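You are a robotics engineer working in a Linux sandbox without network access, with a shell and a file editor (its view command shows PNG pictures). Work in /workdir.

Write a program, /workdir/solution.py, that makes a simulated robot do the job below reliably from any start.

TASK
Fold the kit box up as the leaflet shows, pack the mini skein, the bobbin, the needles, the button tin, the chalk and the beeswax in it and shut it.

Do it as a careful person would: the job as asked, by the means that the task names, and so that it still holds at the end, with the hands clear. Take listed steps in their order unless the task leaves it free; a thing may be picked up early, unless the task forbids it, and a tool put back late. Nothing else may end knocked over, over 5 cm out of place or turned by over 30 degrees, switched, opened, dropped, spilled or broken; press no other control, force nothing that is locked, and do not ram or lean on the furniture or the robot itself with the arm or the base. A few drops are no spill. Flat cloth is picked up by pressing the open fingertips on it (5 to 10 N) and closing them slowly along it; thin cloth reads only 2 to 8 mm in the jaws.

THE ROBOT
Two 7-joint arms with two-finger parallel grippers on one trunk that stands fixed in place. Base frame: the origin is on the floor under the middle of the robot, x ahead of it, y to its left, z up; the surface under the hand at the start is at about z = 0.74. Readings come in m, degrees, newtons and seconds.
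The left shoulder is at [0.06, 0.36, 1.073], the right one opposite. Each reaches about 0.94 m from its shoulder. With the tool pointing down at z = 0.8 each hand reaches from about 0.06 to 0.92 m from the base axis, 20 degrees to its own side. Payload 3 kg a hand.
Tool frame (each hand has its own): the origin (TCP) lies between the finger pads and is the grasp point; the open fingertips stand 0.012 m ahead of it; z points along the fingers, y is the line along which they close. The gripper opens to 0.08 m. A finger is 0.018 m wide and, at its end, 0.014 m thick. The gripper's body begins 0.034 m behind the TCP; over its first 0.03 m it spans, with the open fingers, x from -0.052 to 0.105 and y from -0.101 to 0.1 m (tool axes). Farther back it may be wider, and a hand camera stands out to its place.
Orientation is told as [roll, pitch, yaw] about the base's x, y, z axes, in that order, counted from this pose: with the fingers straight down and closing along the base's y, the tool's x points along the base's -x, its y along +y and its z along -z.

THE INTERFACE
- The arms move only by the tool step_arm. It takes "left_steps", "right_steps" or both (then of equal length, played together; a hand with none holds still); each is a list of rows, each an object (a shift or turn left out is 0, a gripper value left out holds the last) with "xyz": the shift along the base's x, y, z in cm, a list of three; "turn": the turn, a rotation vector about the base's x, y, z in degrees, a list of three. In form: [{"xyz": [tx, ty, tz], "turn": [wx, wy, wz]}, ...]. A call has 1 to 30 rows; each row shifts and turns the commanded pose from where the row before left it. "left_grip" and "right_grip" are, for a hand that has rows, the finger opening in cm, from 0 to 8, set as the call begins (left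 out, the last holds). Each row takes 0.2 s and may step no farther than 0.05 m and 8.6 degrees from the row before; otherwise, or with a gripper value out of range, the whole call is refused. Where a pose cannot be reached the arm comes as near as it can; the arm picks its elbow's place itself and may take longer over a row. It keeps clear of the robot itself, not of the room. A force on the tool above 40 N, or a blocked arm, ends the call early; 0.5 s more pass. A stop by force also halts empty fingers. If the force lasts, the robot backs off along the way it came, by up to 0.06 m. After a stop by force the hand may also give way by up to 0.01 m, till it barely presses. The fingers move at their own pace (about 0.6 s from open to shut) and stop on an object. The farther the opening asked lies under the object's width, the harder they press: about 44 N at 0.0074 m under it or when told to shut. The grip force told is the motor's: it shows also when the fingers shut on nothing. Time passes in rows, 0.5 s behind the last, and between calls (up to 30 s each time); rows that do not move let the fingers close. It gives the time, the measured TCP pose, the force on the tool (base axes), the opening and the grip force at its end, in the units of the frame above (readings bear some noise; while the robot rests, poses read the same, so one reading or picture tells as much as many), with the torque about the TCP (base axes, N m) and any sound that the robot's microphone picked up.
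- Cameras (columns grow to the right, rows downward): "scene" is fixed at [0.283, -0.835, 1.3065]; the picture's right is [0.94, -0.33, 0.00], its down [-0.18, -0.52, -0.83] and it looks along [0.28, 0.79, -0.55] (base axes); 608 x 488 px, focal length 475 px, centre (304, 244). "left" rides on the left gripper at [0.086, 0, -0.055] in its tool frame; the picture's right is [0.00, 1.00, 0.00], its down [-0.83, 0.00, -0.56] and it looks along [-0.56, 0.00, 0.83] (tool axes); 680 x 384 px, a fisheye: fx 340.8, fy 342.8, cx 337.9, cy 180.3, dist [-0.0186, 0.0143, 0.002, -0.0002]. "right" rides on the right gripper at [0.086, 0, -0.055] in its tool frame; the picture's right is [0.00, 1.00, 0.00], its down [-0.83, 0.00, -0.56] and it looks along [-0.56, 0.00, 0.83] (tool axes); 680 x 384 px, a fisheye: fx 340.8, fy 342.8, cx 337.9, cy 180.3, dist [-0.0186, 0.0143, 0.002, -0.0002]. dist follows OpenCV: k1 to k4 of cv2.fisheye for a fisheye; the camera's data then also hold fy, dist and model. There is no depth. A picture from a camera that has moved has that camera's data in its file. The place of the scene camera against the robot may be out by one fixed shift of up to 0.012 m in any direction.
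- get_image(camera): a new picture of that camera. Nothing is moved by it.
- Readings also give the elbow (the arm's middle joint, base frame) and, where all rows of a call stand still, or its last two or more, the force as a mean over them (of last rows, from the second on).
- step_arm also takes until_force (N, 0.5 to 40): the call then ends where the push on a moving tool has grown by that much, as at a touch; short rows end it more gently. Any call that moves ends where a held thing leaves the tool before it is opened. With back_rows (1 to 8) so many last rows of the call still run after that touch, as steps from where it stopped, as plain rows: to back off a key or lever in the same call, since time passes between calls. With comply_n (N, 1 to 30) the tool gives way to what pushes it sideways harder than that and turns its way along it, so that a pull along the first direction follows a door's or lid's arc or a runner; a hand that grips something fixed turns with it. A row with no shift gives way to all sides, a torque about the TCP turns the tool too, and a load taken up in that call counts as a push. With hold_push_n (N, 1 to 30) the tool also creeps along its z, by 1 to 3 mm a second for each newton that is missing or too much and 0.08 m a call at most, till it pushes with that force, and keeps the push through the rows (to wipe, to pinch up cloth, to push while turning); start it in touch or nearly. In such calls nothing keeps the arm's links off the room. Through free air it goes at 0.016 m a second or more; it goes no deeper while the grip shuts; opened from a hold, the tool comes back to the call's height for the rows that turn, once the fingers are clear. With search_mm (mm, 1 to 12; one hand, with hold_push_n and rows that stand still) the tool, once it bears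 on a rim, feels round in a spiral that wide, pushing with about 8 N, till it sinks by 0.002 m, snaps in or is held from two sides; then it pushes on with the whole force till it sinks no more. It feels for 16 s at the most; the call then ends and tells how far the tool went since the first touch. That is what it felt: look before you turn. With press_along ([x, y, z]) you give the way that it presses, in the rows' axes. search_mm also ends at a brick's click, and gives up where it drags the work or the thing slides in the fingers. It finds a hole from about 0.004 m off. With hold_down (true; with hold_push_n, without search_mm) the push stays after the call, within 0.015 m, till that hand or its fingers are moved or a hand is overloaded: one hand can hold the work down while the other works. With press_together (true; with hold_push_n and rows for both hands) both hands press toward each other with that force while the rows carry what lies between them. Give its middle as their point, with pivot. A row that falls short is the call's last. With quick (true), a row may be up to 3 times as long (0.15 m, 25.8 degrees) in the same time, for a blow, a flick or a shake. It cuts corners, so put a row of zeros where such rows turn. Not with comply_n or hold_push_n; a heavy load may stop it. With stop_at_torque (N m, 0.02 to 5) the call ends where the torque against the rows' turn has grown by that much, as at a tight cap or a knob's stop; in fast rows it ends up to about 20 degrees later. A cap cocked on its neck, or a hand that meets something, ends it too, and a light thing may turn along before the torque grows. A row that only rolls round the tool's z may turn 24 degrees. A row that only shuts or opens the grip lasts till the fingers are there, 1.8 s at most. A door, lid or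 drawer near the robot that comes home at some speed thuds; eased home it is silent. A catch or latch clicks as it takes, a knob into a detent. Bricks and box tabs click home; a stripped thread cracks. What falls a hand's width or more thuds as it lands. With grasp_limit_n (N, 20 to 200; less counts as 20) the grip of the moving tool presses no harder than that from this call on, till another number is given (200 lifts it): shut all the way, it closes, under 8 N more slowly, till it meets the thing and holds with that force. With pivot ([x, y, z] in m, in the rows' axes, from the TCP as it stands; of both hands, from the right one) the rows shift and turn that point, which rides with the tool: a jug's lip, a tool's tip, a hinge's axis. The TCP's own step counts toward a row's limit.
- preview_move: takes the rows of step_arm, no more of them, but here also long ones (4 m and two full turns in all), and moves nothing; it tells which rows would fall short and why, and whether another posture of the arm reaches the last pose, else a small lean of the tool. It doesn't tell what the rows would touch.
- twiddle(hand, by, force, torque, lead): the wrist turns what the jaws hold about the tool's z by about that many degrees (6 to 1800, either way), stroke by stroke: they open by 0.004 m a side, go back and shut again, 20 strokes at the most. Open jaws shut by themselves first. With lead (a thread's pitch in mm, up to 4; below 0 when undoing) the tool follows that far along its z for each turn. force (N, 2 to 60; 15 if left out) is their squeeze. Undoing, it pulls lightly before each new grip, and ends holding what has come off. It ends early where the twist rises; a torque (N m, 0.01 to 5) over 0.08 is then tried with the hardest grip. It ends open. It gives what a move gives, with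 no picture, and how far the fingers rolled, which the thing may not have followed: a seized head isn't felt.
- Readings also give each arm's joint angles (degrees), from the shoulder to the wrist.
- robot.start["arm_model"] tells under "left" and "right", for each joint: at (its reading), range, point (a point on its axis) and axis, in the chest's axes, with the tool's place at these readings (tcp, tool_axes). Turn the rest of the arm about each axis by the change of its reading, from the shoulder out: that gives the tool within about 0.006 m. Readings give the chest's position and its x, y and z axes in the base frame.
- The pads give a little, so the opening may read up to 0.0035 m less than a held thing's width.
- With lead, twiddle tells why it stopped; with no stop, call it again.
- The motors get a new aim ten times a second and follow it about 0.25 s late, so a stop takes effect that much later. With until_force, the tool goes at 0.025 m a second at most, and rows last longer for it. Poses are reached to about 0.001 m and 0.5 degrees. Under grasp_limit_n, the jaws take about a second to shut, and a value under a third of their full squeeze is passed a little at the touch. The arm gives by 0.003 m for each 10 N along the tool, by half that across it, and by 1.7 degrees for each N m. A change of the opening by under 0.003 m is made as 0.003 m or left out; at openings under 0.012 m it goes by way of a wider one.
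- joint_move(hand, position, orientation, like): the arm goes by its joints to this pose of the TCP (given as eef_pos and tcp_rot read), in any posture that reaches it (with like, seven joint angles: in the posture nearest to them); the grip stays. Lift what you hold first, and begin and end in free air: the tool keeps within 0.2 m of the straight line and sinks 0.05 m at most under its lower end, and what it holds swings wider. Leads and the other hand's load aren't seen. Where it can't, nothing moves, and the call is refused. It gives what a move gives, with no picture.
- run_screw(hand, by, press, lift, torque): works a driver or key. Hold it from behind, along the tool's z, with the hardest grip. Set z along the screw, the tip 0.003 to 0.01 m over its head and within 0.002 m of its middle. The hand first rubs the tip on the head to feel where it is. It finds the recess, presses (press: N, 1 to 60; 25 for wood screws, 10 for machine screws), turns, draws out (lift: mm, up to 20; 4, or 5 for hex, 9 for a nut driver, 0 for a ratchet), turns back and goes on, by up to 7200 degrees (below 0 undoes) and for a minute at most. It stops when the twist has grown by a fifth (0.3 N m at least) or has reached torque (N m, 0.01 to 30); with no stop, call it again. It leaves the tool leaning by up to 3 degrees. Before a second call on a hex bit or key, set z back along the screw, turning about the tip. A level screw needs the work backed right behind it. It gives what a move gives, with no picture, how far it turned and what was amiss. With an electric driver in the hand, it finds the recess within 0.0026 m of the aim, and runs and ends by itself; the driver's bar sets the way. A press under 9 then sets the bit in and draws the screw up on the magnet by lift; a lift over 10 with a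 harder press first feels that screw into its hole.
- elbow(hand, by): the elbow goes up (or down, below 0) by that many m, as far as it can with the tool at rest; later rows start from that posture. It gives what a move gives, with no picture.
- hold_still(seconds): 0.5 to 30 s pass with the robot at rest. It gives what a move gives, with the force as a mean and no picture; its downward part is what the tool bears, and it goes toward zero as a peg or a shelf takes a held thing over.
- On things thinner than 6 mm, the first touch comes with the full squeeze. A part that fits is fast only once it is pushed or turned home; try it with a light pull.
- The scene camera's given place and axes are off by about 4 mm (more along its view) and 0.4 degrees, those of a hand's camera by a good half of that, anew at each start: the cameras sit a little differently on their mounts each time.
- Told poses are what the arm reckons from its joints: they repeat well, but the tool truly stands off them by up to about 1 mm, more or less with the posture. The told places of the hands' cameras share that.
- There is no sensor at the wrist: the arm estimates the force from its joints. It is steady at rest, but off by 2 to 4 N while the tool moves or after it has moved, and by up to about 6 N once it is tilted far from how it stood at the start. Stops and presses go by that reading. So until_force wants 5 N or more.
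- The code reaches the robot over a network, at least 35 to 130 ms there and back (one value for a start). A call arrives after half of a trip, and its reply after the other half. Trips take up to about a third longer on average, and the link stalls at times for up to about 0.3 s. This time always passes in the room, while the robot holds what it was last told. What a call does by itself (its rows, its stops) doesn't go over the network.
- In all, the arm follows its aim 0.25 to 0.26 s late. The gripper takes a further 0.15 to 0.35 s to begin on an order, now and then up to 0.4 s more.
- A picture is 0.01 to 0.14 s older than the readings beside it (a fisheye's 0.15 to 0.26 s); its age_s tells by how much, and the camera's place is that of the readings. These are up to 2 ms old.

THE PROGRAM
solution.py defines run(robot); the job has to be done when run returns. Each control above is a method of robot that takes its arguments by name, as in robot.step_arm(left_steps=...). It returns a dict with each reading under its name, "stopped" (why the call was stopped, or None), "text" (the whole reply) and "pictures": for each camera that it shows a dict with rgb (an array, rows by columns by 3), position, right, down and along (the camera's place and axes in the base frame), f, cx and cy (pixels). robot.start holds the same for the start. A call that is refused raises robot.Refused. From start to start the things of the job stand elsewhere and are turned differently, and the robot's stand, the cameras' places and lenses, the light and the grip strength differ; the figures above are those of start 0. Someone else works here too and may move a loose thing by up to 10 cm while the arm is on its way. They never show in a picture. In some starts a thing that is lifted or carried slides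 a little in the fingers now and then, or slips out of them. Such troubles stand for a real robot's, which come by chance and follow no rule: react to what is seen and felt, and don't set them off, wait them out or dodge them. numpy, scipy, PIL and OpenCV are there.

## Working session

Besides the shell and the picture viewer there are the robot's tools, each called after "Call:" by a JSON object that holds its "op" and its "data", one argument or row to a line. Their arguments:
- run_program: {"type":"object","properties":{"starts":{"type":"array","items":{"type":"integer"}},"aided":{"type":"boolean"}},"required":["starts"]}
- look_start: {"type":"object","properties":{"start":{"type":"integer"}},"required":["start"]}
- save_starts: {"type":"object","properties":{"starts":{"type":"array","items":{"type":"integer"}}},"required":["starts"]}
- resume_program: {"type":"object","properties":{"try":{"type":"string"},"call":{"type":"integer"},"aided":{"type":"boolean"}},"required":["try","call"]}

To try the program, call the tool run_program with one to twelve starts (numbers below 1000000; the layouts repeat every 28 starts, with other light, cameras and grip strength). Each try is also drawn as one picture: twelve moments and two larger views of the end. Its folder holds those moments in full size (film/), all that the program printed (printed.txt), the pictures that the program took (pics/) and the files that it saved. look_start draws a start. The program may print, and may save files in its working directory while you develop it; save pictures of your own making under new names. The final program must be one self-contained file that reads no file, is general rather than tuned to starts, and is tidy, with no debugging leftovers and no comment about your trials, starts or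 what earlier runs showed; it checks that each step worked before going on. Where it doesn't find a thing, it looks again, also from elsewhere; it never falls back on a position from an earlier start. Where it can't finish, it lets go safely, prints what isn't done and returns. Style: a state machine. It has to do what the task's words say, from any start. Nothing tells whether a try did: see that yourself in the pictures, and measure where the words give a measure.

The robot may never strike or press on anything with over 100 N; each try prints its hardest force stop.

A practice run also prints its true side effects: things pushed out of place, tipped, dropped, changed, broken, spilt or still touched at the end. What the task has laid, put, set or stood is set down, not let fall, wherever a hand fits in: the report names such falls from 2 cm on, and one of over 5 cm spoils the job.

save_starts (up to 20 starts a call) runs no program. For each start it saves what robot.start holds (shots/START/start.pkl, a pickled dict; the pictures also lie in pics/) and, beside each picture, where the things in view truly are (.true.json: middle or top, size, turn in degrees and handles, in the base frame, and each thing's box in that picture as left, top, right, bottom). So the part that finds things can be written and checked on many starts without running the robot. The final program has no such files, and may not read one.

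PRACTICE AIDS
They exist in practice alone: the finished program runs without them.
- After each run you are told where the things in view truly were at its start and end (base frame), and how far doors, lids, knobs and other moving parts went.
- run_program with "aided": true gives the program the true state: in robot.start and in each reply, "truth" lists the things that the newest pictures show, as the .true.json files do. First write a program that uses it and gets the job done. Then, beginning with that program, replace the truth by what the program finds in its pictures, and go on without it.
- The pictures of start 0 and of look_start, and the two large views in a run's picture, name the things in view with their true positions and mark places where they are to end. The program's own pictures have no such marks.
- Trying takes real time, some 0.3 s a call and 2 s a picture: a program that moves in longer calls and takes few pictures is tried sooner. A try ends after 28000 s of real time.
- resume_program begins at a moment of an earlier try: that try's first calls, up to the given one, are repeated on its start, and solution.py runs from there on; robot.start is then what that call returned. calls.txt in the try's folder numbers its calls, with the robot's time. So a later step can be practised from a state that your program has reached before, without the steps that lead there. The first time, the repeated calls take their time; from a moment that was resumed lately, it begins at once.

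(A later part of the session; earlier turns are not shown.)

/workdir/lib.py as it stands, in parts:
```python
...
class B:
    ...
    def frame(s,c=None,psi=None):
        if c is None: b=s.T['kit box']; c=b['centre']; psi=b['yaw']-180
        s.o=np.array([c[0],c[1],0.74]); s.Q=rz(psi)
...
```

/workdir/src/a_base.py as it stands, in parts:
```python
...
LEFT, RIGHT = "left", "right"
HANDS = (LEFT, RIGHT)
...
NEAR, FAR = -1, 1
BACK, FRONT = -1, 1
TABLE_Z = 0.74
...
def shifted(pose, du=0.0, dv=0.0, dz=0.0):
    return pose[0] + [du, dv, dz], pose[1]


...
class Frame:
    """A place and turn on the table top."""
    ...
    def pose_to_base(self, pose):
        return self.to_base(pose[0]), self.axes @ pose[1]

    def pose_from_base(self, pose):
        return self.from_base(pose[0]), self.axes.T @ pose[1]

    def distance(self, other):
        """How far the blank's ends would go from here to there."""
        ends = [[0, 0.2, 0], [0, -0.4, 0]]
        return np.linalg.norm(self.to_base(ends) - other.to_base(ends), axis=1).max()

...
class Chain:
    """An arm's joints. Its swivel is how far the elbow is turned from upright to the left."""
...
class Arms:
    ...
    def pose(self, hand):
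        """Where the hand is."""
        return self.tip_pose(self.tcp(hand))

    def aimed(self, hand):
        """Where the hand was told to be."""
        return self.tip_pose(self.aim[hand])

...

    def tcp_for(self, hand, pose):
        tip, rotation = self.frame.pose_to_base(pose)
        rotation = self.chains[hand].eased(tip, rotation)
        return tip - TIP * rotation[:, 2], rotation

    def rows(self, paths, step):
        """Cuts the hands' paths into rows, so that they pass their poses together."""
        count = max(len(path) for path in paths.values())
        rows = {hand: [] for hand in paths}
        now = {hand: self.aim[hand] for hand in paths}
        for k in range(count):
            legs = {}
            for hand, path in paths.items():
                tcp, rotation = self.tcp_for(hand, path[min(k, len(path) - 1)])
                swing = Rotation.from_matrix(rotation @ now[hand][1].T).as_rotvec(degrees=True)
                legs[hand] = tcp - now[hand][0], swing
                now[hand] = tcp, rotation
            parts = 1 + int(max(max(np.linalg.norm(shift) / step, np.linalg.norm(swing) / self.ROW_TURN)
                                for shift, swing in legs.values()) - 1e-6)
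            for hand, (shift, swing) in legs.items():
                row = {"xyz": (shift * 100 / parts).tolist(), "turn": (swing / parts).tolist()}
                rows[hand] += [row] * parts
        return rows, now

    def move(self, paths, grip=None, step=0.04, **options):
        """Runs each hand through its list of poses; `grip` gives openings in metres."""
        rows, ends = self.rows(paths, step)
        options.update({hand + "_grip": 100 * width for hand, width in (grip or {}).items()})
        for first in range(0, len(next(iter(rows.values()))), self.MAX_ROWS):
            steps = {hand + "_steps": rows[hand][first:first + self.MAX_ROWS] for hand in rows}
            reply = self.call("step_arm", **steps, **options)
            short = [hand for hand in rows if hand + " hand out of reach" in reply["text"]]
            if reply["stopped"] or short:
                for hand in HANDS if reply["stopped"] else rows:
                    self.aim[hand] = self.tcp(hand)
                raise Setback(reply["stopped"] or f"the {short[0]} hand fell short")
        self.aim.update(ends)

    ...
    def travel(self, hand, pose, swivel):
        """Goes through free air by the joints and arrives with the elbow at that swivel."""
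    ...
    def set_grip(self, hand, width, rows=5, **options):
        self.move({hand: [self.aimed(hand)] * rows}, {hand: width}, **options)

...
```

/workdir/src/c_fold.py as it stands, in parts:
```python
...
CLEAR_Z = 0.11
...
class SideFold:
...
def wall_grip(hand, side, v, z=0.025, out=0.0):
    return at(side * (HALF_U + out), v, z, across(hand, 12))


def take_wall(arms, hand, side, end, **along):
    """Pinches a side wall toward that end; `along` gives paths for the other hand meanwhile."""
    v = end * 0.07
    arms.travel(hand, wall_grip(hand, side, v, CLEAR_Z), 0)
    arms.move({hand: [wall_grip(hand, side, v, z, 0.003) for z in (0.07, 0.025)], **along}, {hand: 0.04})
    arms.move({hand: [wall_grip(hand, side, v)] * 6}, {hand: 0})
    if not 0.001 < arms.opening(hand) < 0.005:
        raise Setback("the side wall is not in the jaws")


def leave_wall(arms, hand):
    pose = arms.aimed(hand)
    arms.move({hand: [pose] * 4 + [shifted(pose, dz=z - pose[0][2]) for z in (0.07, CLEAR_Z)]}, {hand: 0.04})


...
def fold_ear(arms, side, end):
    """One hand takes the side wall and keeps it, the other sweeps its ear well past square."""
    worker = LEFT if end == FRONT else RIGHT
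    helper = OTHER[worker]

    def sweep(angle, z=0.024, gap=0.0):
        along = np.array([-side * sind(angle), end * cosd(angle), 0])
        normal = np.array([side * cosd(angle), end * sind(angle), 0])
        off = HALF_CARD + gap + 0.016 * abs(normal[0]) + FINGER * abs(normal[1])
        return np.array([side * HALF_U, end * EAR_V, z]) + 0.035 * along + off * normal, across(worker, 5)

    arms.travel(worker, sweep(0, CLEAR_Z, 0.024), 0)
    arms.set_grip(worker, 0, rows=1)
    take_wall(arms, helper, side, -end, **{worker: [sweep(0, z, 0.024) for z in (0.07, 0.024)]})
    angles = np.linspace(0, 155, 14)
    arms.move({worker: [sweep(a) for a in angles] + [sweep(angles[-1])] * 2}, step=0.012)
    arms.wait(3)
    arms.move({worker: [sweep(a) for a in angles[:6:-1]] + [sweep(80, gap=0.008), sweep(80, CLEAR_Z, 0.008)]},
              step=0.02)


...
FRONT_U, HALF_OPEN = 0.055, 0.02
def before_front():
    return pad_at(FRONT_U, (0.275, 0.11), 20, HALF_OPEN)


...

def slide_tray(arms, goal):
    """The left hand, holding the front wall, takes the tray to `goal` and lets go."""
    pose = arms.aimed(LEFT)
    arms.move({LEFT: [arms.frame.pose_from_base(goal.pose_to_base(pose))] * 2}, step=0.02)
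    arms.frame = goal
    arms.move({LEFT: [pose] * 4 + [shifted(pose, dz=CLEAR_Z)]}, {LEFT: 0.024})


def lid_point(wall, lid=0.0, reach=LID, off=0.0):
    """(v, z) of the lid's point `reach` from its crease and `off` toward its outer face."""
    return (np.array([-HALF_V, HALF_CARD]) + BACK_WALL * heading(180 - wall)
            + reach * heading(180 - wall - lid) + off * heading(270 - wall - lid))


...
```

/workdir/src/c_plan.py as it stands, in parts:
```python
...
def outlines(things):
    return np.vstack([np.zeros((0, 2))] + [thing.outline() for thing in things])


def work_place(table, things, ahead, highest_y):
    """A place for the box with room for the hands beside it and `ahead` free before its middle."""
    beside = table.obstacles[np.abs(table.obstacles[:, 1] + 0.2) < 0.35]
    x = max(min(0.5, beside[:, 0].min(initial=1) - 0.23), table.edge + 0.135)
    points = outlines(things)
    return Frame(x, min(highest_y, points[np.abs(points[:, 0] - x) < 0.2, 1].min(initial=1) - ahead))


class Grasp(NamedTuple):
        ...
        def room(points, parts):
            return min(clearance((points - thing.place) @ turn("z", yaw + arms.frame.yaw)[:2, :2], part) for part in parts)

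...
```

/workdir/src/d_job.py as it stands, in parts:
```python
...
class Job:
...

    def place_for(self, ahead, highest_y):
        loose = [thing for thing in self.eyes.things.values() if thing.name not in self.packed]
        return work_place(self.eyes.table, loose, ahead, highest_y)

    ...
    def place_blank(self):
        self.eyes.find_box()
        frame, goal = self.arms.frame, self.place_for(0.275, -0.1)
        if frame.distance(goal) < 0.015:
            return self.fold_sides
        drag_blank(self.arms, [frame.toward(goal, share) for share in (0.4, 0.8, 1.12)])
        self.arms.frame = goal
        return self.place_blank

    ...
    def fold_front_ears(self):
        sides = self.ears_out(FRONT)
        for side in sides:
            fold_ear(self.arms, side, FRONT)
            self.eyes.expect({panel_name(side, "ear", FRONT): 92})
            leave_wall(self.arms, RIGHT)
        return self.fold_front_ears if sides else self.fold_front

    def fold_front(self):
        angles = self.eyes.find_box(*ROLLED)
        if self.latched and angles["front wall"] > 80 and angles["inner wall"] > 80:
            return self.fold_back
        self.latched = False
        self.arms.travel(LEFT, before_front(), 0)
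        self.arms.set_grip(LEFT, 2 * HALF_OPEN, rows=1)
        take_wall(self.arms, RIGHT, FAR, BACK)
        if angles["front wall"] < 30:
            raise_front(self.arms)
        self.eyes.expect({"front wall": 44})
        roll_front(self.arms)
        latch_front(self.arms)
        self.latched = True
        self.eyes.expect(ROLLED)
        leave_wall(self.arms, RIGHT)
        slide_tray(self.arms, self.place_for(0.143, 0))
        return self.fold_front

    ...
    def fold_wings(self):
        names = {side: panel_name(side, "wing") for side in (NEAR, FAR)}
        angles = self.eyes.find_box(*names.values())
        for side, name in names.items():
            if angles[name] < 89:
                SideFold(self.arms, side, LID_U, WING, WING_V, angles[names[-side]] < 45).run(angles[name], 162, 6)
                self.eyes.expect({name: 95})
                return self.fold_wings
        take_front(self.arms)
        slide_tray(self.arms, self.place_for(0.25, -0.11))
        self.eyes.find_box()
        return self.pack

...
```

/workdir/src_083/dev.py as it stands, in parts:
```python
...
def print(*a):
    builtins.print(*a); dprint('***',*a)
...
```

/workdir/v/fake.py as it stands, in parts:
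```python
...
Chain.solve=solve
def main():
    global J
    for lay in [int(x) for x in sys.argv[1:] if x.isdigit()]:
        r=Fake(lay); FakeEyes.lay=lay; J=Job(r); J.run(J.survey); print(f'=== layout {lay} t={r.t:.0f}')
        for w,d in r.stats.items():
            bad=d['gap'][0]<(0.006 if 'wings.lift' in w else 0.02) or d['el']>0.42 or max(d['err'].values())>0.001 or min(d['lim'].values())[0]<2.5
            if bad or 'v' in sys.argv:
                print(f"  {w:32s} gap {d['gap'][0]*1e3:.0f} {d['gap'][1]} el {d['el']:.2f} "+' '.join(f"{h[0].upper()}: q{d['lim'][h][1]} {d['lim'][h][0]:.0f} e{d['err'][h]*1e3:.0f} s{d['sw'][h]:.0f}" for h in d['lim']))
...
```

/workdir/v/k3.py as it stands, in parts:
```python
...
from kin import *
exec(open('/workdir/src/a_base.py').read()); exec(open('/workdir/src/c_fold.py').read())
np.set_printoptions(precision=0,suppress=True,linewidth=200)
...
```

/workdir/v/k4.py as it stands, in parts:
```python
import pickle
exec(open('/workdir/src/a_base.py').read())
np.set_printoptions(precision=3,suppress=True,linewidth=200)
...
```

```bash
cd /workdir; L=runs/084_start45/log.txt; sed -n 1,34p $L | cut -c1-170; echo ...; sed -n '/=== fold_front_ears/,$p' $L | cut -c1-170 | head -70
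```

```text
=== survey #0
1s #1 fly L 311,380,258 F0,1,0 s16 EL0.42 | 390,-28 y0 
2s #2 travel L 320,299,330 F0,1,-2 s-1 EL0.41 | 390,-28 y0 
5s #3 travel R 320,-150,331 F2,0,0 s-0 | 390,-28 y0 
6s #4 overlook L 320,300,330 F0,1,-0 s-1 EL0.41 R 320,-150,330 F0,0,0 s-0 | 390,-28 y0 
9s #7 travel L 32,200,200 F-3,-0,-2 s0 | 2,-0 y0 
13s #8 travel R 32,-339,200 F0,0,0 s-1 | 2,-0 y0 
14s #9 go_home L 32,200,200 F-1,-1,-1 s0 R 32,-339,200 F-0,0,0 s-1 | 2,-0 y0 
   things need(2,-1)m0.8 bobb(3,0)m1.1 butt(1,-2)m0.3 mini(-0,-0)m1.7 chal(1,-2)m1.0 bees(2,0)m1.0
   == survey #11 (0.391,-0.028,-0.5) q=0.00 err 1.3,-0.4,-0.5 
   table 0.23400000000000012 0.5280000000000011 19025 {'left': array([-0.3,  1.8, -2.2,  1. ,  1. ,  1. ]), 'right': array([ 1.4,  1.2,  2. ,  3.9, -3.9, -2.2])}
=== place_blank #11
16s #12 go_home L 32,200,200 F-1,-1,-1 s0 R 32,-339,200 F-0,0,0 s-1 | 2,-0 y0 
   == track 0.1s #14 (0.391,-0.029,-0.4) q=0.96 err 1.1,-0.5,-0.4 
18s #15 drag_blank L 0,60,6 F-2,-0,-1 s2 R 0,-240,6 F-1,0,-1 s0 | -1,1 y0 
20s #16 drag_blank L -0,60,4 F-2,2,6 s2 R 0,-240,4 F-0,-1,5 s0 | -1,1 y0 
21s #17 drag_blank L 1,58,4 F-1,-0,0 s2 R 0,-243,3 F-1,-3,0 s0 STOP stopped in row 2 (left hand): the force on the tool passed its limit at 40 N (th | -0,-2 y0 
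*** Setback while trying to lay the flat box where the hands can work on it: stopped in row 2 (left hand): the force on the tool passed its limit at 40 N (the readings ar
24s #18 back_off L 0,98,139 F-1,-1,-2 s0 R -0,-281,139 F-2,-0,-2 s5 | -0,-2 y0 
26s #19 travel L 27,201,201 F-1,0,-1 s-0 | -0,-2 y0 
28s #20 travel R 32,-340,201 F-2,-1,-1 s-0 | -0,-2 y0 
30s #21 go_home L 27,200,200 F-1,-0,-1 s-0 R 32,-340,200 F-1,-1,-0 s-0 | -0,-2 y0 
=== place_blank #21
30s #22 go_home L 27,200,200 F-1,-0,-1 s-0 R 32,-340,200 F-1,-1,-0 s-0 | -0,-2 y0 
   == track 0.1s #24 (0.392,-0.032,-0.4) q=0.96 err 1.2,-0.8,-0.4 
33s #25 drag_blank L 0,60,6 F-1,-0,0 s2 R -0,-240,6 F0,-1,-1 s-0 | -1,1 y0 
35s #26 drag_blank L -0,60,3 F-0,0,5 s2 R -0,-240,3 F-3,-2,6 s0 | -1,1 y0 
38s #27 drag_blank L 6,-16,3 F-0,5,9 s3 R 8,-316,3 F-1,0,9 s0 | 6,-66 y0 
39s #28 drag_blank L -1,60,101 F-2,-1,-1 s3 R 0,-240,101 F-1,-1,-1 s3 | -1,10 y-0 
=== place_blank #28
42s #29 travel L 22,200,199 F0,-0,1 s-1 | -0,2 y0 
44s #30 travel R 22,-340,200 F-1,1,-1 s0 | -0,2 y0 
45s #31 go_home L 22,200,200 F0,-2,0 s-1 R 22,-340,200 F-1,1,-1 s0 | -0,2 y0 
   == track 0.1s #33 (0.399,-0.099,-0.1) q=0.96 err 0.9,-1.0,-0.1 
...
=== fold_front_ears #83
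160s #84 go_home L 16,200,200 F-0,-0,1 s-0 R 23,-340,200 F-2,1,0 s0 | -0,1 y-0 
   == track 0.2s #86 (0.402,-0.101,-0.7) q=0.94 err 0.5,-0.6,0.3 RS=88/88 LS=88/88 RFE=-13/-13 LFE=-12/-13 RBE=0/-13 LBE=0/-13
162s #87 travel L 143,138,109 F-1,-1,-2 s1 | -1,1 y-0 
164s #88 fold_ear L 143,138,110 F-2,-1,-2 s1 | -1,1 y-0 
166s #89 travel R 101,-69,109 F1,-0,1 s-0 | -1,1 y-0 
167s #90 take_wall R 105,-70,25 F-1,-1,1 w40.0 s-3 L 143,138,25 F-0,0,0 s1 | -1,1 y-0 
169s #91 take_wall R 102,-70,25 F-1,-2,1 w2.7 s-3 | 0,1 y-0 LS=90
173s #92 fold_ear L 69,80,24 F-1,1,-1 s2 | 0,2 y-0 LFE=160
176s #93 fold_ear L 69,80,24 F-1,1,-0 s2 R 102,-70,25 F-1,-1,-1 w2.7 s-3 | 0,2 y-0 LFE=159
180s #94 fold_ear L 71,130,110 F-2,-0,-1 s1 | -1,1 y-0 LFE=92
182s #95 leave_wall R 101,-70,110 F-0,0,-1 w39.7 s-1 | -1,1 y-0 LS=88
184s #96 travel L -143,138,110 F-2,-0,-1 s-0 | -1,1 y-0 
184s #97 fold_ear L -143,138,110 F-2,-1,-0 s-0 | -1,1 y-0 
186s #98 travel R -102,-70,110 F-1,-1,1 w39.7 s0 | -1,1 y-0 
187s #99 take_wall R -104,-70,25 F-0,-1,3 w39.7 s-1 L -144,138,24 F-1,0,-1 s3 | -1,1 y-0 
189s #100 take_wall R -102,-70,25 F-2,-0,0 w2.7 s-2 | -3,1 y-0 RS=96
193s #101 fold_ear L -64,90,24 F6,30,5 s2 | 11,-45 y-19 LFE=91 WT=1 RS=98 RFE=6
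197s #102 fold_ear L -64,89,24 F6,30,5 s2 R -105,-79,24 F-7,-25,2 w8.1 s-1 | 11,-46 y-19 
200s #103 fold_ear L -71,130,110 F0,-1,-1 s0 | -3,-0 y-0 t2 LFE=90 FW=-2 BW=2 RS=96 RFE=7
203s #104 leave_wall R -101,-71,110 F-1,1,-2 w39.7 s-0 | -3,-0 y-0 FW=-1 BW=0 RS=88
=== fold_front_ears #104
204s #105 travel L 16,201,200 F0,-2,0 s0 | -3,-0 y-0 
206s #106 travel R 22,-340,200 F-1,-0,-1 w39.7 s0 | -3,-0 y-0 
208s #107 go_home L 16,200,200 F-1,-0,0 s-0 R 22,-340,200 F-1,-0,-1 s0 | -3,-0 y-0 
   == track 0.2s #109 (0.400,-0.102,-1.3) q=0.93 err 0.6,-0.8,-0.3 RS=88/88 LS=88/88 RFE=7/7 LFE=92/90 RBE=0/-13 LBE=0/-13
210s #110 travel L -143,138,110 F-1,1,-1 s-0 | -1,1 y0 
211s #111 fold_ear L -143,138,110 F0,1,-1 s-0 | -1,1 y0 
214s #112 travel R -101,-70,110 F1,-2,-0 s0 | -1,1 y0 
215s #113 take_wall R -104,-71,25 F1,0,-1 w39.7 s-1 L -143,138,23 F-1,-0,-0 s3 | -1,1 y0 
217s #114 take_wall R -101,-70,25 F-0,1,-1 w2.7 s-1 | -3,-0 y-1 FW=0 RS=97
221s #115 fold_ear L -65,90,23 F6,27,2 s2 | 10,-45 y-20 RS=98 RFE=10
225s #116 fold_ear L -65,89,23 F5,27,1 s2 R -105,-79,24 F-6,-26,1 w8.1 s-1 | 11,-46 y-20 RFE=9
228s #117 fold_ear L -71,130,110 F0,1,-2 s0 | -3,-0 y-1 t3 FW=-2 BW=3 RS=97 RFE=8
231s #118 leave_wall R -101,-70,111 F-2,0,-0 w39.7 s-0 | -3,-0 y-1 FW=0 BW=0 RS=88
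=== fold_front_ears #118
232s #119 travel L 16,200,200 F-0,-1,-1 s0 | -3,-0 y-1 
234s #120 travel R 28,-340,200 F-1,-1,-2 w39.7 s-0 | -3,-0 y-1 
236s #121 go_home L 16,200,200 F-1,-1,0 s-0 R 28,-340,200 F-1,-1,-2 s-0 | -3,-0 y-1 
   == track 0.2s #123 (0.398,-0.103,-2.0) q=0.93 err 0.8,-1.0,0.0 RS=88/88 LS=88/88 RFE=8/8 LFE=92/90 RBE=0/-13 LBE=0/-13
238s #124 travel L -144,138,110 F-1,-1,-1 s-0 | -1,1 y-0 
239s #125 fold_ear L -143,138,110 F-0,-1,-1 s-0 | -1,1 y-0 
241s #126 travel R -101,-70,110 F0,-0,0 s0 | -1,1 y-0 
243s #127 take_wall R -105,-70,25 F0,0,-0 w39.7 s-2 L -143,137,24 F-0,-0,-1 s3 | -1,1 y-0 
244s #128 take_wall R -102,-70,25 F-1,1,-1 w2.7 s-2 | -3,-0 y-0 RS=97
249s #129 fold_ear L -64,90,23 F6,26,2 s2 | 11,-46 y-20 RS=98 RFE=11
252s #130 fold_ear L -65,90,23 F6,27,2 s2 R -105,-79,24 F-5,-26,-0 w8.1 s-2 | 11,-46 y-20 
256s #131 fold_ear L -71,130,110 F-0,0,-1 s0 | -3,-0 y-1 t3 FW=-2 BW=3 RS=97 RFE=9
259s #132 leave_wall R -101,-71,110 F0,0,-1 w39.7 s-0 | -2,-0 y-1 FW=0 BW=0 RS=88
=== fold_front_ears #132
260s #133 travel L 15,201,201 F-2,-1,-0 s0 | -2,-0 y-1 
262s #134 travel R 34,-339,200 F-2,1,-2 w39.7 s-0 | -2,-0 y-1 
264s #135 go_home L 15,200,200 F-1,-0,0 s0 R 34,-339,200 F-1,1,-2 s-0 | -2,-0 y-1 
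   == track 0.2s #137 (0.397,-0.104,-2.8) q=0.94 err 0.6,-1.0,0.2 RS=88/88 LS=88/88 RFE=9/9 LFE=93/90 RBE=0/-13 LBE=0/-13
266s #138 travel L -143,139,110 F-1,-0,-1 s-1 | -1,1 y-0 
267s #139 fold_ear L -143,138,110 F-1,-0,0 s-1 | -1,1 y-0 
269s #140 travel R -102,-71,110 F-1,-0,-0 s0 | -1,1 y-0 
271s #141 take_wall R -105,-70,25 F-1,-1,-0 w39.7 s-1 L -144,138,24 F-1,2,-1 s3 | -1,1 y-0 
272s #142 take_wall R -102,-70,25 F-2,-2,-1 w2.7 s-2 | -3,-0 y-0 RS=97
276s #143 fold_ear L -65,90,23 F6,27,-0 s3 | 12,-46 y-19 FW=-1 RS=98 RFE=15
280s #144 fold_ear L -65,90,23 F6,27,-0 s3 R -105,-79,24 F-5,-28,2 w7.8 s-2 | 11,-46 y-19 RFE=14
283s #145 fold_ear L -71,130,110 F-1,-1,-1 s0 | -3,-1 y-1 t3 FW=-2 BW=3 RS=97 RFE=9
287s #146 leave_wall R -101,-70,110 F-1,-1,-0 w39.7 s-0 | -3,-1 y-1 FW=0 BW=0 RS=88
=== fold_front_ears #146
288s #147 travel L 13,201,200 F-2,-1,-1 s-0 | -3,-1 y-1 
290s #148 travel R 40,-337,200 F-0,1,-1 w39.7 s-0 | -3,-1 y-1 
292s #149 go_home L 13,201,200 F-2,0,0 s-0 R 39,-339,200 F-0,1,-1 s-0 | -3,-1 y-1 
   == track 0.2s #151 (0.395,-0.105,-3.7) q=0.94 err 0.9,-0.2,0.3 RS=88/88 LS=88/88 RFE=9/9 LFE=93/90 RBE=0/-13 LBE=0/-13
294s #152 travel L -143,138,110 F1,-1,-0 s-0 | -1,0 y-0 
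296s #153 fold_ear L -143,138,110 F1,-1,-0 s-0 | -1,0 y-0 
```

View /workdir/runs/084_start45/film.png

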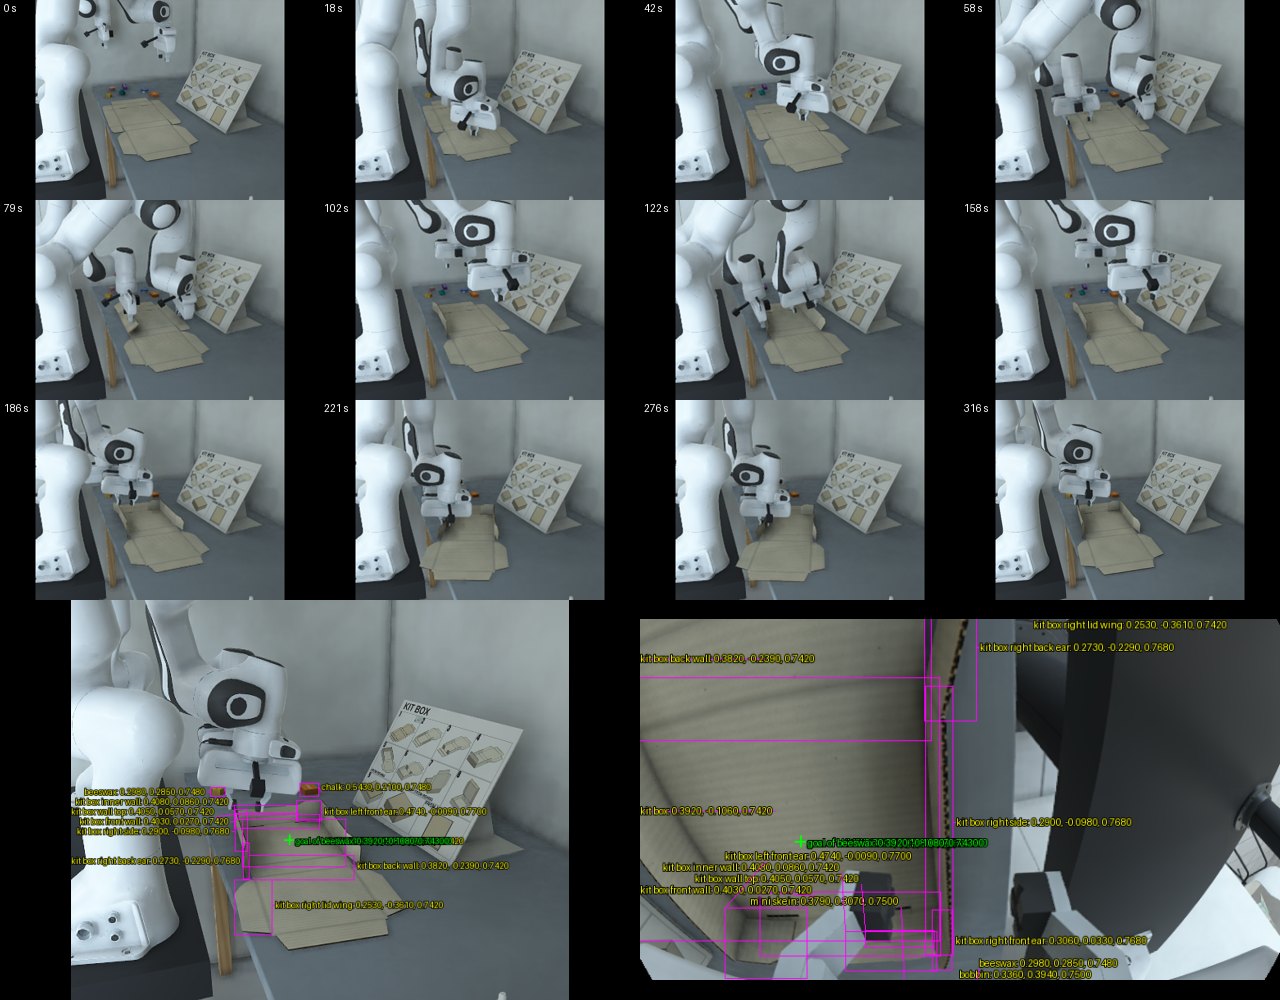

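```bash
cd /workdir && python3 - <<'EOF'
s=open('/workdir/v/fake.py').read()
s=s.replace("def main():","""_eased=Chain.eased; EAS={}
def eased(s,tip,R):
    R2=_eased(s,tip,R); a=np.degrees(Rotation.from_matrix(R2@R.T).magnitude())
    if a>0.5:
        fr=sys._getframe(1)
        while fr.f_code.co_name in ('tcp_for','rows','move','travel','creep','set_grip','fly','eased','<listcomp>','<dictcomp>'): fr=fr.f_back
        k=(fr.f_code.co_name,'L' if s.points[0][1]>0 else 'R',round(tip[2]-TABLE_Z,2)); EAS[k]=max(EAS.get(k,0),round(a))
    return R2
Chain.eased=eased
def main():""")
s=s.replace("main()\n","main()\nif 'e' in sys.argv: print(*[f'{k[0]} {k[1]} z{k[2]} {v}' for k,v in sorted(EAS.items())],sep='; ')\n") if False else s+"if 'e' in sys.argv: print(*[f'{k[0]} {k[1]} z{k[2]} {v}' for k,v in sorted(EAS.items())],sep='; ')\n"
open('/workdir/v/fake.py','w').write(s)
EOF
python3 v/fake.py 8 13 15 17 20 e | tail -1
```

```text
carry L z0.04 18; drag_blank R z0.1 1; fly_over L z0.1 20; fold_ear R z0.02 5; fold_ear R z0.11 13; grasp L z0.01 15; leave_wall R z0.07 4; leave_wall R z0.11 5; pick L z0.01 15; pick L z0.03 17; pick L z0.05 18; take_wall R z0.02 10; take_wall R z0.03 13; take_wall R z0.07 16; take_wall R z0.11 17
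```

```bash
cd /workdir && python3 - <<'EOF'
def rep(a,b,cnt=1):
    global s
    assert a in s,a
    s=s.replace(a,b,cnt)
s=open('src/a_base.py').read()
rep('''    def tcp_for(self, hand, pose):
        tip, rotation = self.frame.pose_to_base(pose)
        rotation = self.chains[hand].eased(tip, rotation)
''','''    def tcp_for(self, hand, pose, may_lean=True):
        tip, rotation = self.frame.pose_to_base(pose)
        if may_lean:
            rotation = self.chains[hand].eased(tip, rotation)
''')
rep("def rows(self, paths, step):","def rows(self, paths, step, may_lean):")
rep("path[min(k, len(path) - 1)])","path[min(k, len(path) - 1)], may_lean)")
rep("def move(self, paths, grip=None, step=0.04, **options):","def move(self, paths, grip=None, step=0.04, may_lean=True, **options):")
rep("self.rows(paths, step)","self.rows(paths, step, may_lean)")
rep("{hand: width}, **options)","{hand: width}, may_lean=False, **options)")
open('src/a_base.py','w').write(s)
s=open('src/c_fold.py').read()
rep('''    arms.move({hand: [wall_grip(hand, side, v, z, 0.003) for z in (0.07, 0.025)], **along}, {hand: 0.04})
    arms.move({hand: [wall_grip(hand, side, v)] * 6}, {hand: 0})
''','''    arms.move({hand: [wall_grip(hand, side, v, 0.062, 0.003)], **along}, {hand: 0.04})
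    arms.move({hand: [wall_grip(hand, side, v, 0.025, 0.003)]}, may_lean=False)
    arms.move({hand: [wall_grip(hand, side, v)] * 6}, {hand: 0}, may_lean=False)
''')
rep('''    arms.move({hand: [pose] * 4 + [shifted(pose, dz=z - pose[0][2]) for z in (0.07, CLEAR_Z)]}, {hand: 0.04})''',
'''    arms.set_grip(hand, 0.04, rows=3)
    arms.move({hand: [shifted(pose, dz=z - pose[0][2]) for z in (0.062, CLEAR_Z)]})''')
open('src/c_fold.py','w').write(s)
EOF
python3 v/fake.py 8 13 15 17 20 e | uniq;  python3 v/fake.py 8 13 v | grep -E "ears.*wall"
```

```text
  lean [ 7. -2.] w 0.034641016151377546 z 0.0065
The box is folded, packed and shut.
=== layout 8 t=663
The box is folded, packed and shut.
=== layout 13 t=664
  lean [13. -4.] w 0.04560646362319528 z 0.0065
The box is folded, packed and shut.
=== layout 15 t=665
  lean [-8. -1.] w 0.03370912528670956 z 0.0065
  lean [15.  0.] w 0.034641016151377546 z 0.0065
The box is folded, packed and shut.
=== layout 17 t=665
  lean [-5. -3.] w 0.034743345841214315 z 0.0065
The box is folded, packed and shut.
=== layout 20 t=666
carry L z0.04 18; drag_blank R z0.1 1; fly_over L z0.1 20; fold_ear R z0.02 5; fold_ear R z0.11 13; grasp L z0.01 15; leave_wall R z0.06 15; leave_wall R z0.11 17; pick L z0.01 15; pick L z0.03 17; pick L z0.05 18; take_wall R z0.02 10; take_wall R z0.06 16; take_wall R z0.07 13; take_wall R z0.11 17
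  fold_front_ears.take_wall*       gap 126 flange/flange el 0.30 R: q4 5 e0 s0
  fold_front_ears.take_wall        gap 79 wrist/fore el 0.28 L: q4 14 e0 s2 R: q4 5 e0 s-2
  fold_front_ears.leave_wall       gap 82 flange/fore el 0.27 R: q4 5 e0 s0
  fold_front_ears.take_wall*       gap 133 flange/flange el 0.27 R: q4 5 e0 s-0
  fold_front_ears.take_wall        gap 81 wrist/fore el 0.25 L: q4 23 e0 s1 R: q4 5 e0 s-2
  fold_front_ears.leave_wall       gap 86 flange/fore el 0.25 R: q4 5 e0 s-0
```

```bash
cd /workdir && python3 - <<'EOF'
def rep(a,b,cnt=1):
    global s
    assert a in s,a
    s=s.replace(a,b,cnt)
s=open('src/c_fold.py').read()
rep('''def take_wall(arms, hand, side, end, **along):
    """Pinches a side wall toward that end; `along` gives paths for the other hand meanwhile."""''','''def take_wall(arms, hand, side, end):
    """Pinches a side wall toward that end."""''')
rep(", 0.062, 0.003)], **along}",", 0.062, 0.003)]}")
rep('''    take_wall(arms, helper, side, -end, **{worker: [sweep(0, z, 0.024) for z in (0.07, 0.024)]})
''','''    take_wall(arms, helper, side, -end)
    arms.move({worker: [sweep(0, gap=0.024)]}, may_lean=False)
''')
rep("[sweep(angles[-1])] * 2}, step=0.012)","[sweep(angles[-1])] * 2}, step=0.012, may_lean=False)")
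open('src/c_fold.py','w').write(s)
EOF
python3 v/fake.py 8 13 15 17 20 e | uniq;  python3 v/fake.py 8 13 20 v | grep -E "fold_ear "
```

```text
  lean [ 7. -2.] w 0.034641016151377546 z 0.0065
The box is folded, packed and shut.
=== layout 8 t=666
  fold_back.fold_ear               gap 61 fore/fore el 0.36 R: q4 2 e0 s-2
The box is folded, packed and shut.
=== layout 13 t=667
  lean [13. -4.] w 0.04560646362319528 z 0.0065
The box is folded, packed and shut.
=== layout 15 t=669
  lean [-8. -1.] w 0.03370912528670956 z 0.0065
  lean [15.  0.] w 0.034641016151377546 z 0.0065
The box is folded, packed and shut.
=== layout 17 t=668
  fold_back.fold_ear               gap 62 fore/fore el 0.36 R: q4 2 e0 s-2
  lean [-5. -3.] w 0.034743345841214315 z 0.0065
The box is folded, packed and shut.
=== layout 20 t=669
  fold_back.fold_ear               gap 70 fore/fore el 0.36 R: q4 1 e0 s-1
carry L z0.04 18; drag_blank R z0.1 1; fly_over L z0.1 20; fold_ear R z0.11 13; grasp L z0.01 15; leave_wall R z0.06 15; leave_wall R z0.11 17; pick L z0.01 15; pick L z0.03 17; pick L z0.05 18; take_wall R z0.06 16; take_wall R z0.11 17
  fold_front_ears.fold_ear         gap 42 wrist/fore el 0.30 L: q4 13 e0 s-0
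  fold_back.fold_ear               gap 61 fore/fore el 0.36 R: q4 2 e0 s-2
  fold_front_ears.fold_ear         gap 45 wrist/fore el 0.27 L: q4 22 e0 s-0
  fold_back.fold_ear               gap 79 flange/flange el 0.35 R: q4 3 e0 s-2
  fold_front_ears.fold_ear         gap 45 wrist/fore el 0.31 L: q4 10 e0 s-0
  fold_back.fold_ear               gap 70 fore/fore el 0.36 R: q4 1 e0 s-1
```

```bash
cd /workdir && sed -i 's/self.place_for(0.143, 0))/self.place_for(0.143, 0.03))/' src/d_job.py && for sw in -15 -25 -35; do sed -i -E "s/(arms.travel\(hand, wall_grip\(hand, side, v, CLEAR_Z\)), .*$/\1, {LEFT: 0, RIGHT: $sw}[hand])/" src/c_fold.py; echo sw $sw; python3 v/fake.py 8 15 20 5 v | grep -E "ears.(fold_ear|take_wall|leave_wall) |raise_front|roll_front|Setb|back.fold_ear "; done
```

```text
sw -15
  fold_front_ears.fold_ear         gap 53 wrist/fore el 0.30 L: q4 13 e0 s-0
  fold_front_ears.take_wall        gap 83 flange/fore el 0.30 R: q4 5 e0 s13
  fold_front_ears.leave_wall       gap 93 flange/fore el 0.27 R: q4 5 e0 s-15
  fold_front.raise_front           gap 64 hand/flange el 0.31 R: q4 22 e0 s-17 L: q4 24 e0 s-0
  fold_front.roll_front            gap 45 hand/flange el 0.30 L: q4 25 e0 s-11
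  fold_back.fold_ear               gap 61 fore/fore el 0.36 R: q4 3 e0 s-2
  fold_front_ears.fold_ear         gap 79 flange/flange el 0.30 L: q4 14 e0 s-0
  fold_front_ears.take_wall        gap 131 flange/flange el 0.30 R: q4 3 e20 s-12
  fold_front_ears.leave_wall       gap 115 flange/flange el 0.27 R: q4 6 e19 s-27
  fold_front.raise_front           gap 64 hand/flange el 0.31 R: q4 26 e0 s-17 L: q4 27 e0 s-0
  fold_front.roll_front            gap 45 hand/flange el 0.30 L: q4 28 e0 s-11
  fold_back.fold_ear               gap 68 fore/fore el 0.36 R: q4 4 e0 s-1
  fold_front_ears.fold_ear         gap 59 wrist/fore el 0.31 L: q4 10 e0 s-0
  fold_front_ears.take_wall        gap 87 flange/fore el 0.31 R: q4 4 e0 s14
  fold_front_ears.leave_wall       gap 98 flange/fore el 0.28 R: q4 5 e0 s-15
  fold_front.raise_front           gap 64 hand/flange el 0.31 R: q4 22 e0 s-17 L: q4 23 e0 s-0
  fold_front.roll_front            gap 45 hand/flange el 0.31 L: q4 23 e0 s-11
  fold_back.fold_ear               gap 62 fore/fore el 0.37 R: q4 4 e0 s-1
  fold_front_ears.fold_ear         gap 79 flange/flange el 0.27 L: q4 25 e0 s-0
  fold_front_ears.take_wall        gap 139 flange/flange el 0.27 R: q4 14 e0 s-13
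  fold_front_ears.leave_wall       gap 128 flange/flange el 0.26 R: q4 14 e0 s-13
  fold_front.raise_front           gap 64 hand/flange el 0.30 R: q4 43 e0 s-17 L: q4 44 e0 s-1
  fold_front.roll_front            gap 45 hand/flange el 0.30 L: q4 44 e0 s-11
  fold_back.fold_ear               gap 79 flange/flange el 0.34 R: q4 15 e0 s1
sw -25
  fold_front_ears.fold_ear         gap 79 flange/flange el 0.30 L: q4 13 e0 s-0
  fold_front_ears.take_wall        gap 127 flange/flange el 0.30 R: q4 0 e27 s-12
  fold_front_ears.leave_wall       gap 108 flange/flange el 0.27 R: q4 0 e27 s-28
  fold_front.raise_front           gap 64 hand/flange el 0.31 R: q4 25 e0 s-24 L: q4 24 e0 s-0
  fold_front.roll_front            gap 45 hand/flange el 0.30 L: q4 25 e0 s-11
  fold_back.fold_ear               gap 61 fore/fore el 0.36 R: q4 3 e0 s-2
  fold_front_ears.fold_ear         gap 79 flange/flange el 0.30 L: q4 14 e0 s-0
  fold_front_ears.take_wall        gap 131 flange/flange el 0.30 R: q1 3 e0 s-11
  fold_front_ears.leave_wall       gap 115 flange/flange el 0.27 R: q1 3 e0 s-29
  fold_front.raise_front           gap 64 hand/flange el 0.31 R: q4 29 e0 s-25 L: q4 27 e0 s-0
  fold_front.roll_front            gap 45 hand/flange el 0.30 L: q4 28 e0 s-11
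  fold_back.fold_ear               gap 68 fore/fore el 0.36 R: q4 4 e0 s-1
  fold_front_ears.fold_ear         gap 79 flange/flange el 0.31 L: q4 10 e0 s-0
  fold_front_ears.take_wall        gap 127 flange/flange el 0.31 R: q4 0 e26 s-12
  fold_front_ears.leave_wall       gap 109 flange/flange el 0.28 R: q4 0 e25 s-21
  fold_front.raise_front           gap 64 hand/flange el 0.31 R: q4 26 e0 s-24 L: q4 23 e0 s-0
  fold_front.roll_front            gap 45 hand/flange el 0.31 L: q4 23 e0 s-11
  fold_back.fold_ear               gap 62 fore/fore el 0.37 R: q4 4 e0 s-1
  fold_front_ears.fold_ear         gap 79 flange/flange el 0.27 L: q4 25 e0 s-0
  fold_front_ears.take_wall        gap 139 flange/flange el 0.27 R: q4 16 e0 s-18
  fold_front_ears.leave_wall       gap 128 flange/flange el 0.26 R: q4 15 e0 s-22
  fold_front.raise_front           gap 64 hand/flange el 0.30 R: q4 45 e0 s-26 L: q4 44 e0 s-1
  fold_front.roll_front            gap 45 hand/flange el 0.30 L: q4 44 e0 s-11
  fold_back.fold_ear               gap 79 flange/flange el 0.34 R: q4 15 e0 s1
sw -35
  fold_front_ears.fold_ear         gap 79 flange/flange el 0.30 L: q4 13 e0 s-0
  fold_front_ears.take_wall        gap 127 flange/flange el 0.30 R: q4 5 e0 s-11
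  fold_front_ears.leave_wall       gap 128 flange/flange el 0.27 R: q4 9 e107 s-2
  fold_front.raise_front           gap 64 hand/flange el 0.31 R: q4 28 e0 s-33 L: q4 24 e0 s-0
  fold_front.roll_front            gap 45 hand/flange el 0.30 L: q4 25 e0 s-11
  fold_back.fold_ear               gap 61 fore/fore el 0.36 R: q4 3 e0 s-2
  fold_front_ears.fold_ear         gap 79 flange/flange el 0.30 L: q4 14 e0 s-0
  fold_front_ears.take_wall        gap 131 flange/flange el 0.30 R: q4 8 e0 s-11
  fold_front_ears.leave_wall       gap 115 flange/flange el 0.27 R: q4 7 e0 s-29
  fold_front.raise_front           gap 64 hand/flange el 0.31 R: q4 31 e0 s-34 L: q4 27 e0 s-0
  fold_front.roll_front            gap 45 hand/flange el 0.30 L: q4 28 e0 s-11
  fold_back.fold_ear               gap 68 fore/fore el 0.36 R: q4 4 e0 s-1
  fold_front_ears.fold_ear         gap 79 flange/flange el 0.31 L: q4 10 e0 s-0
  fold_front_ears.take_wall        gap 127 flange/flange el 0.31 R: q4 6 e0 s-11
  fold_front_ears.leave_wall       gap 107 flange/fore el 0.28 R: q6 0 e15 s1
  fold_front.raise_front           gap 64 hand/flange el 0.31 R: q4 29 e0 s-33 L: q4 23 e0 s-0
  fold_front.roll_front            gap 45 hand/flange el 0.31 L: q4 23 e0 s-11
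  fold_back.fold_ear               gap 62 fore/fore el 0.37 R: q4 4 e0 s-1
  fold_front_ears.fold_ear         gap 79 flange/flange el 0.27 L: q4 25 e0 s-0
  fold_front_ears.take_wall        gap 139 flange/flange el 0.27 R: q4 19 e0 s-29
  fold_front_ears.leave_wall       gap 128 flange/flange el 0.26 R: q4 17 e0 s-31
  fold_front.raise_front           gap 64 hand/flange el 0.30 R: q4 47 e0 s-35 L: q4 44 e0 s-1
  fold_front.roll_front            gap 45 hand/flange el 0.30 L: q4 44 e0 s-11
  fold_back.fold_ear               gap 79 flange/flange el 0.34 R: q4 15 e0 s1/workdir/v/fake.py:27: RuntimeWarning: divide by zero encountered in scalar divide
  q=np.clip(q+dq*min(1,15/np.abs(dq).max()),*c.limits)
```

```bash
cd /workdir && python3 - <<'EOF'
def rep(a,b,cnt=1):
    global s
    assert a in s,a
    s=s.replace(a,b,cnt)
s=open('src/c_fold.py').read()
rep(", {LEFT: 0, RIGHT: -35}[hand])",", 0)")
a=s.index('def slide_tray'); b=s.index('def lid_point')
s=s[:a]+'''def slide_tray(arms, goal, hands):
    """These hands, of which one holds the tray, take it to `goal`."""
    if arms.frame.distance(goal) > 0.005:
        arms.move({hand: [arms.frame.pose_from_base(goal.pose_to_base(arms.aimed(hand)))] for hand in hands}, step=0.02)
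        arms.frame = goal


def leave_front(arms):
    pose = arms.aimed(LEFT)
    arms.move({LEFT: [pose] * 4 + [shifted(pose, dz=CLEAR_Z)]}, {LEFT: 0.024})


'''+s[b:]
open('src/c_fold.py','w').write(s)
s=open('src/c_plan.py').read()
rep('''def work_place(table, things, ahead, highest_y):
    """A place for the box with room for the hands beside it and `ahead` free before its middle."""
    beside = table.obstacles[np.abs(table.obstacles[:, 1] + 0.2) < 0.35]
    x = max(min(0.5, beside[:, 0].min(initial=1) - 0.23), table.edge + 0.135)
    points = outlines(things)
    return Frame(x, min(highest_y, points[np.abs(points[:, 0] - x) < 0.2, 1].min(initial=1) - ahead))
''','''class Room(NamedTuple):
    """What a step needs of the box's place."""
    beyond: float     # free on the far side of its middle
    ahead: float      # free on the front's side of its middle
    highest_y: float  # for the arms' reach


SIDES_ROOM = Room(0.23, 0.26, -0.1)
EAR_ROOM = Room(0.195, 0.23, -0.07)
FRONT_ROOM = Room(0.195, 0.275, -0.1)
BACK_ROOM = Room(0.23, 0.143, 0.03)
PACKING_ROOM = Room(0.21, 0.25, -0.11)


def work_place(table, things, room):
    beyond = table.obstacles[np.abs(table.obstacles[:, 1] + 0.2) < 0.35]
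    x = max(min(0.5, beyond[:, 0].min(initial=1) - room.beyond), table.edge + 0.135)
    points = outlines(things)
    return Frame(x, min(room.highest_y, points[np.abs(points[:, 0] - x) < 0.2, 1].min(initial=1) - room.ahead))
''')
open('src/c_plan.py','w').write(s)
s=open('src/d_job.py').read()
rep("def place_for(self, ahead, highest_y):","def place_for(self, room):")
rep("loose, ahead, highest_y)","loose, room)")
rep("self.place_for(0.275, -0.1)","self.place_for(SIDES_ROOM)")
rep('''            leave_wall(self.arms, RIGHT)
        return self.fold_front_ears if''','''            slide_tray(self.arms, self.place_for(EAR_ROOM), HANDS)
            leave_wall(self.arms, RIGHT)
        return self.fold_front_ears if''')
rep('''        self.arms.travel(LEFT, before_front(), 0)
        self.arms.set_grip(LEFT, 2 * HALF_OPEN, rows=1)
        take_wall(self.arms, RIGHT, FAR, BACK)
''','''        take_wall(self.arms, RIGHT, FAR, BACK)
        slide_tray(self.arms, self.place_for(FRONT_ROOM), [RIGHT])
        self.arms.travel(LEFT, before_front(), 0)
        self.arms.set_grip(LEFT, 2 * HALF_OPEN, rows=1)
''')
rep("        slide_tray(self.arms, self.place_for(0.143, 0.03))\n","        slide_tray(self.arms, self.place_for(BACK_ROOM), [LEFT])\n        leave_front(self.arms)\n")
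rep("        slide_tray(self.arms, self.place_for(0.25, -0.11))\n","        slide_tray(self.arms, self.place_for(PACKING_ROOM), [LEFT])\n        leave_front(self.arms)\n")
open('src/d_job.py','w').write(s)
EOF
(python3 v/fake.py $(seq 0 13) > /tmp/a.txt & python3 v/fake.py $(seq 14 27) > /tmp/b.txt; wait; cat /tmp/a.txt /tmp/b.txt | grep -v -E 'The box is|lean|pull' | uniq | cut -c1-150 | paste -s | sed 's/\t  /\n  /g; s/=== layout//g');  python3 v/fake.py 8 20 v | grep -E "ears.(fold_ear|take_wall|leave_wall) |raise_front|roll_front|Setb|back.fold_ear "
```

```text
 0 t=685	 1 t=670	 2 t=672	 3 t=672	 4 t=669	 5 t=682	 6 t=668	 7 t=673
  pack.pick                        gap 566 fore/fore el 0.42 L: q4 10 e0 s0	 8 t=668	 9 t=685	 10 t=667	 11 t=670	 12 t=670	 13 t=669	 14 t=671	 15 t=671	 16 t=685	 17 t=670	 18 t=670	 19 t=671	 20 t=671	 21 t=669	 22 t=668	 23 t=669	 24 t=684
  pack.pick                        gap 534 flange/fore el 0.42 L: q4 5 e0 s-1	 25 t=668	 26 t=681	 27 t=668
  fold_front_ears.fold_ear         gap 67 wrist/fore el 0.31 L: q4 10 e0 s-0
  fold_front_ears.take_wall        gap 93 flange/fore el 0.31 R: q4 7 e0 s-1
  fold_front_ears.leave_wall       gap 107 flange/fore el 0.29 R: q4 6 e0 s-0
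  fold_front.raise_front           gap 52 hand/fore el 0.30 R: q4 29 e0 s-2 L: q4 30 e0 s-0
  fold_front.roll_front            gap 45 hand/flange el 0.30 L: q4 31 e0 s-12
  fold_back.fold_ear               gap 61 fore/fore el 0.36 R: q4 3 e0 s-2
  fold_front_ears.fold_ear         gap 67 wrist/fore el 0.32 L: q4 9 e0 s-0
  fold_front_ears.take_wall        gap 93 flange/fore el 0.32 R: q4 7 e0 s-1
  fold_front_ears.leave_wall       gap 107 flange/fore el 0.29 R: q4 6 e0 s-0
  fold_front.raise_front           gap 55 hand/fore el 0.31 R: q4 30 e0 s-2 L: q4 28 e0 s-0
  fold_front.roll_front            gap 45 hand/flange el 0.30 L: q4 29 e0 s-11
  fold_back.fold_ear               gap 62 fore/fore el 0.37 R: q4 4 e0 s-1
```

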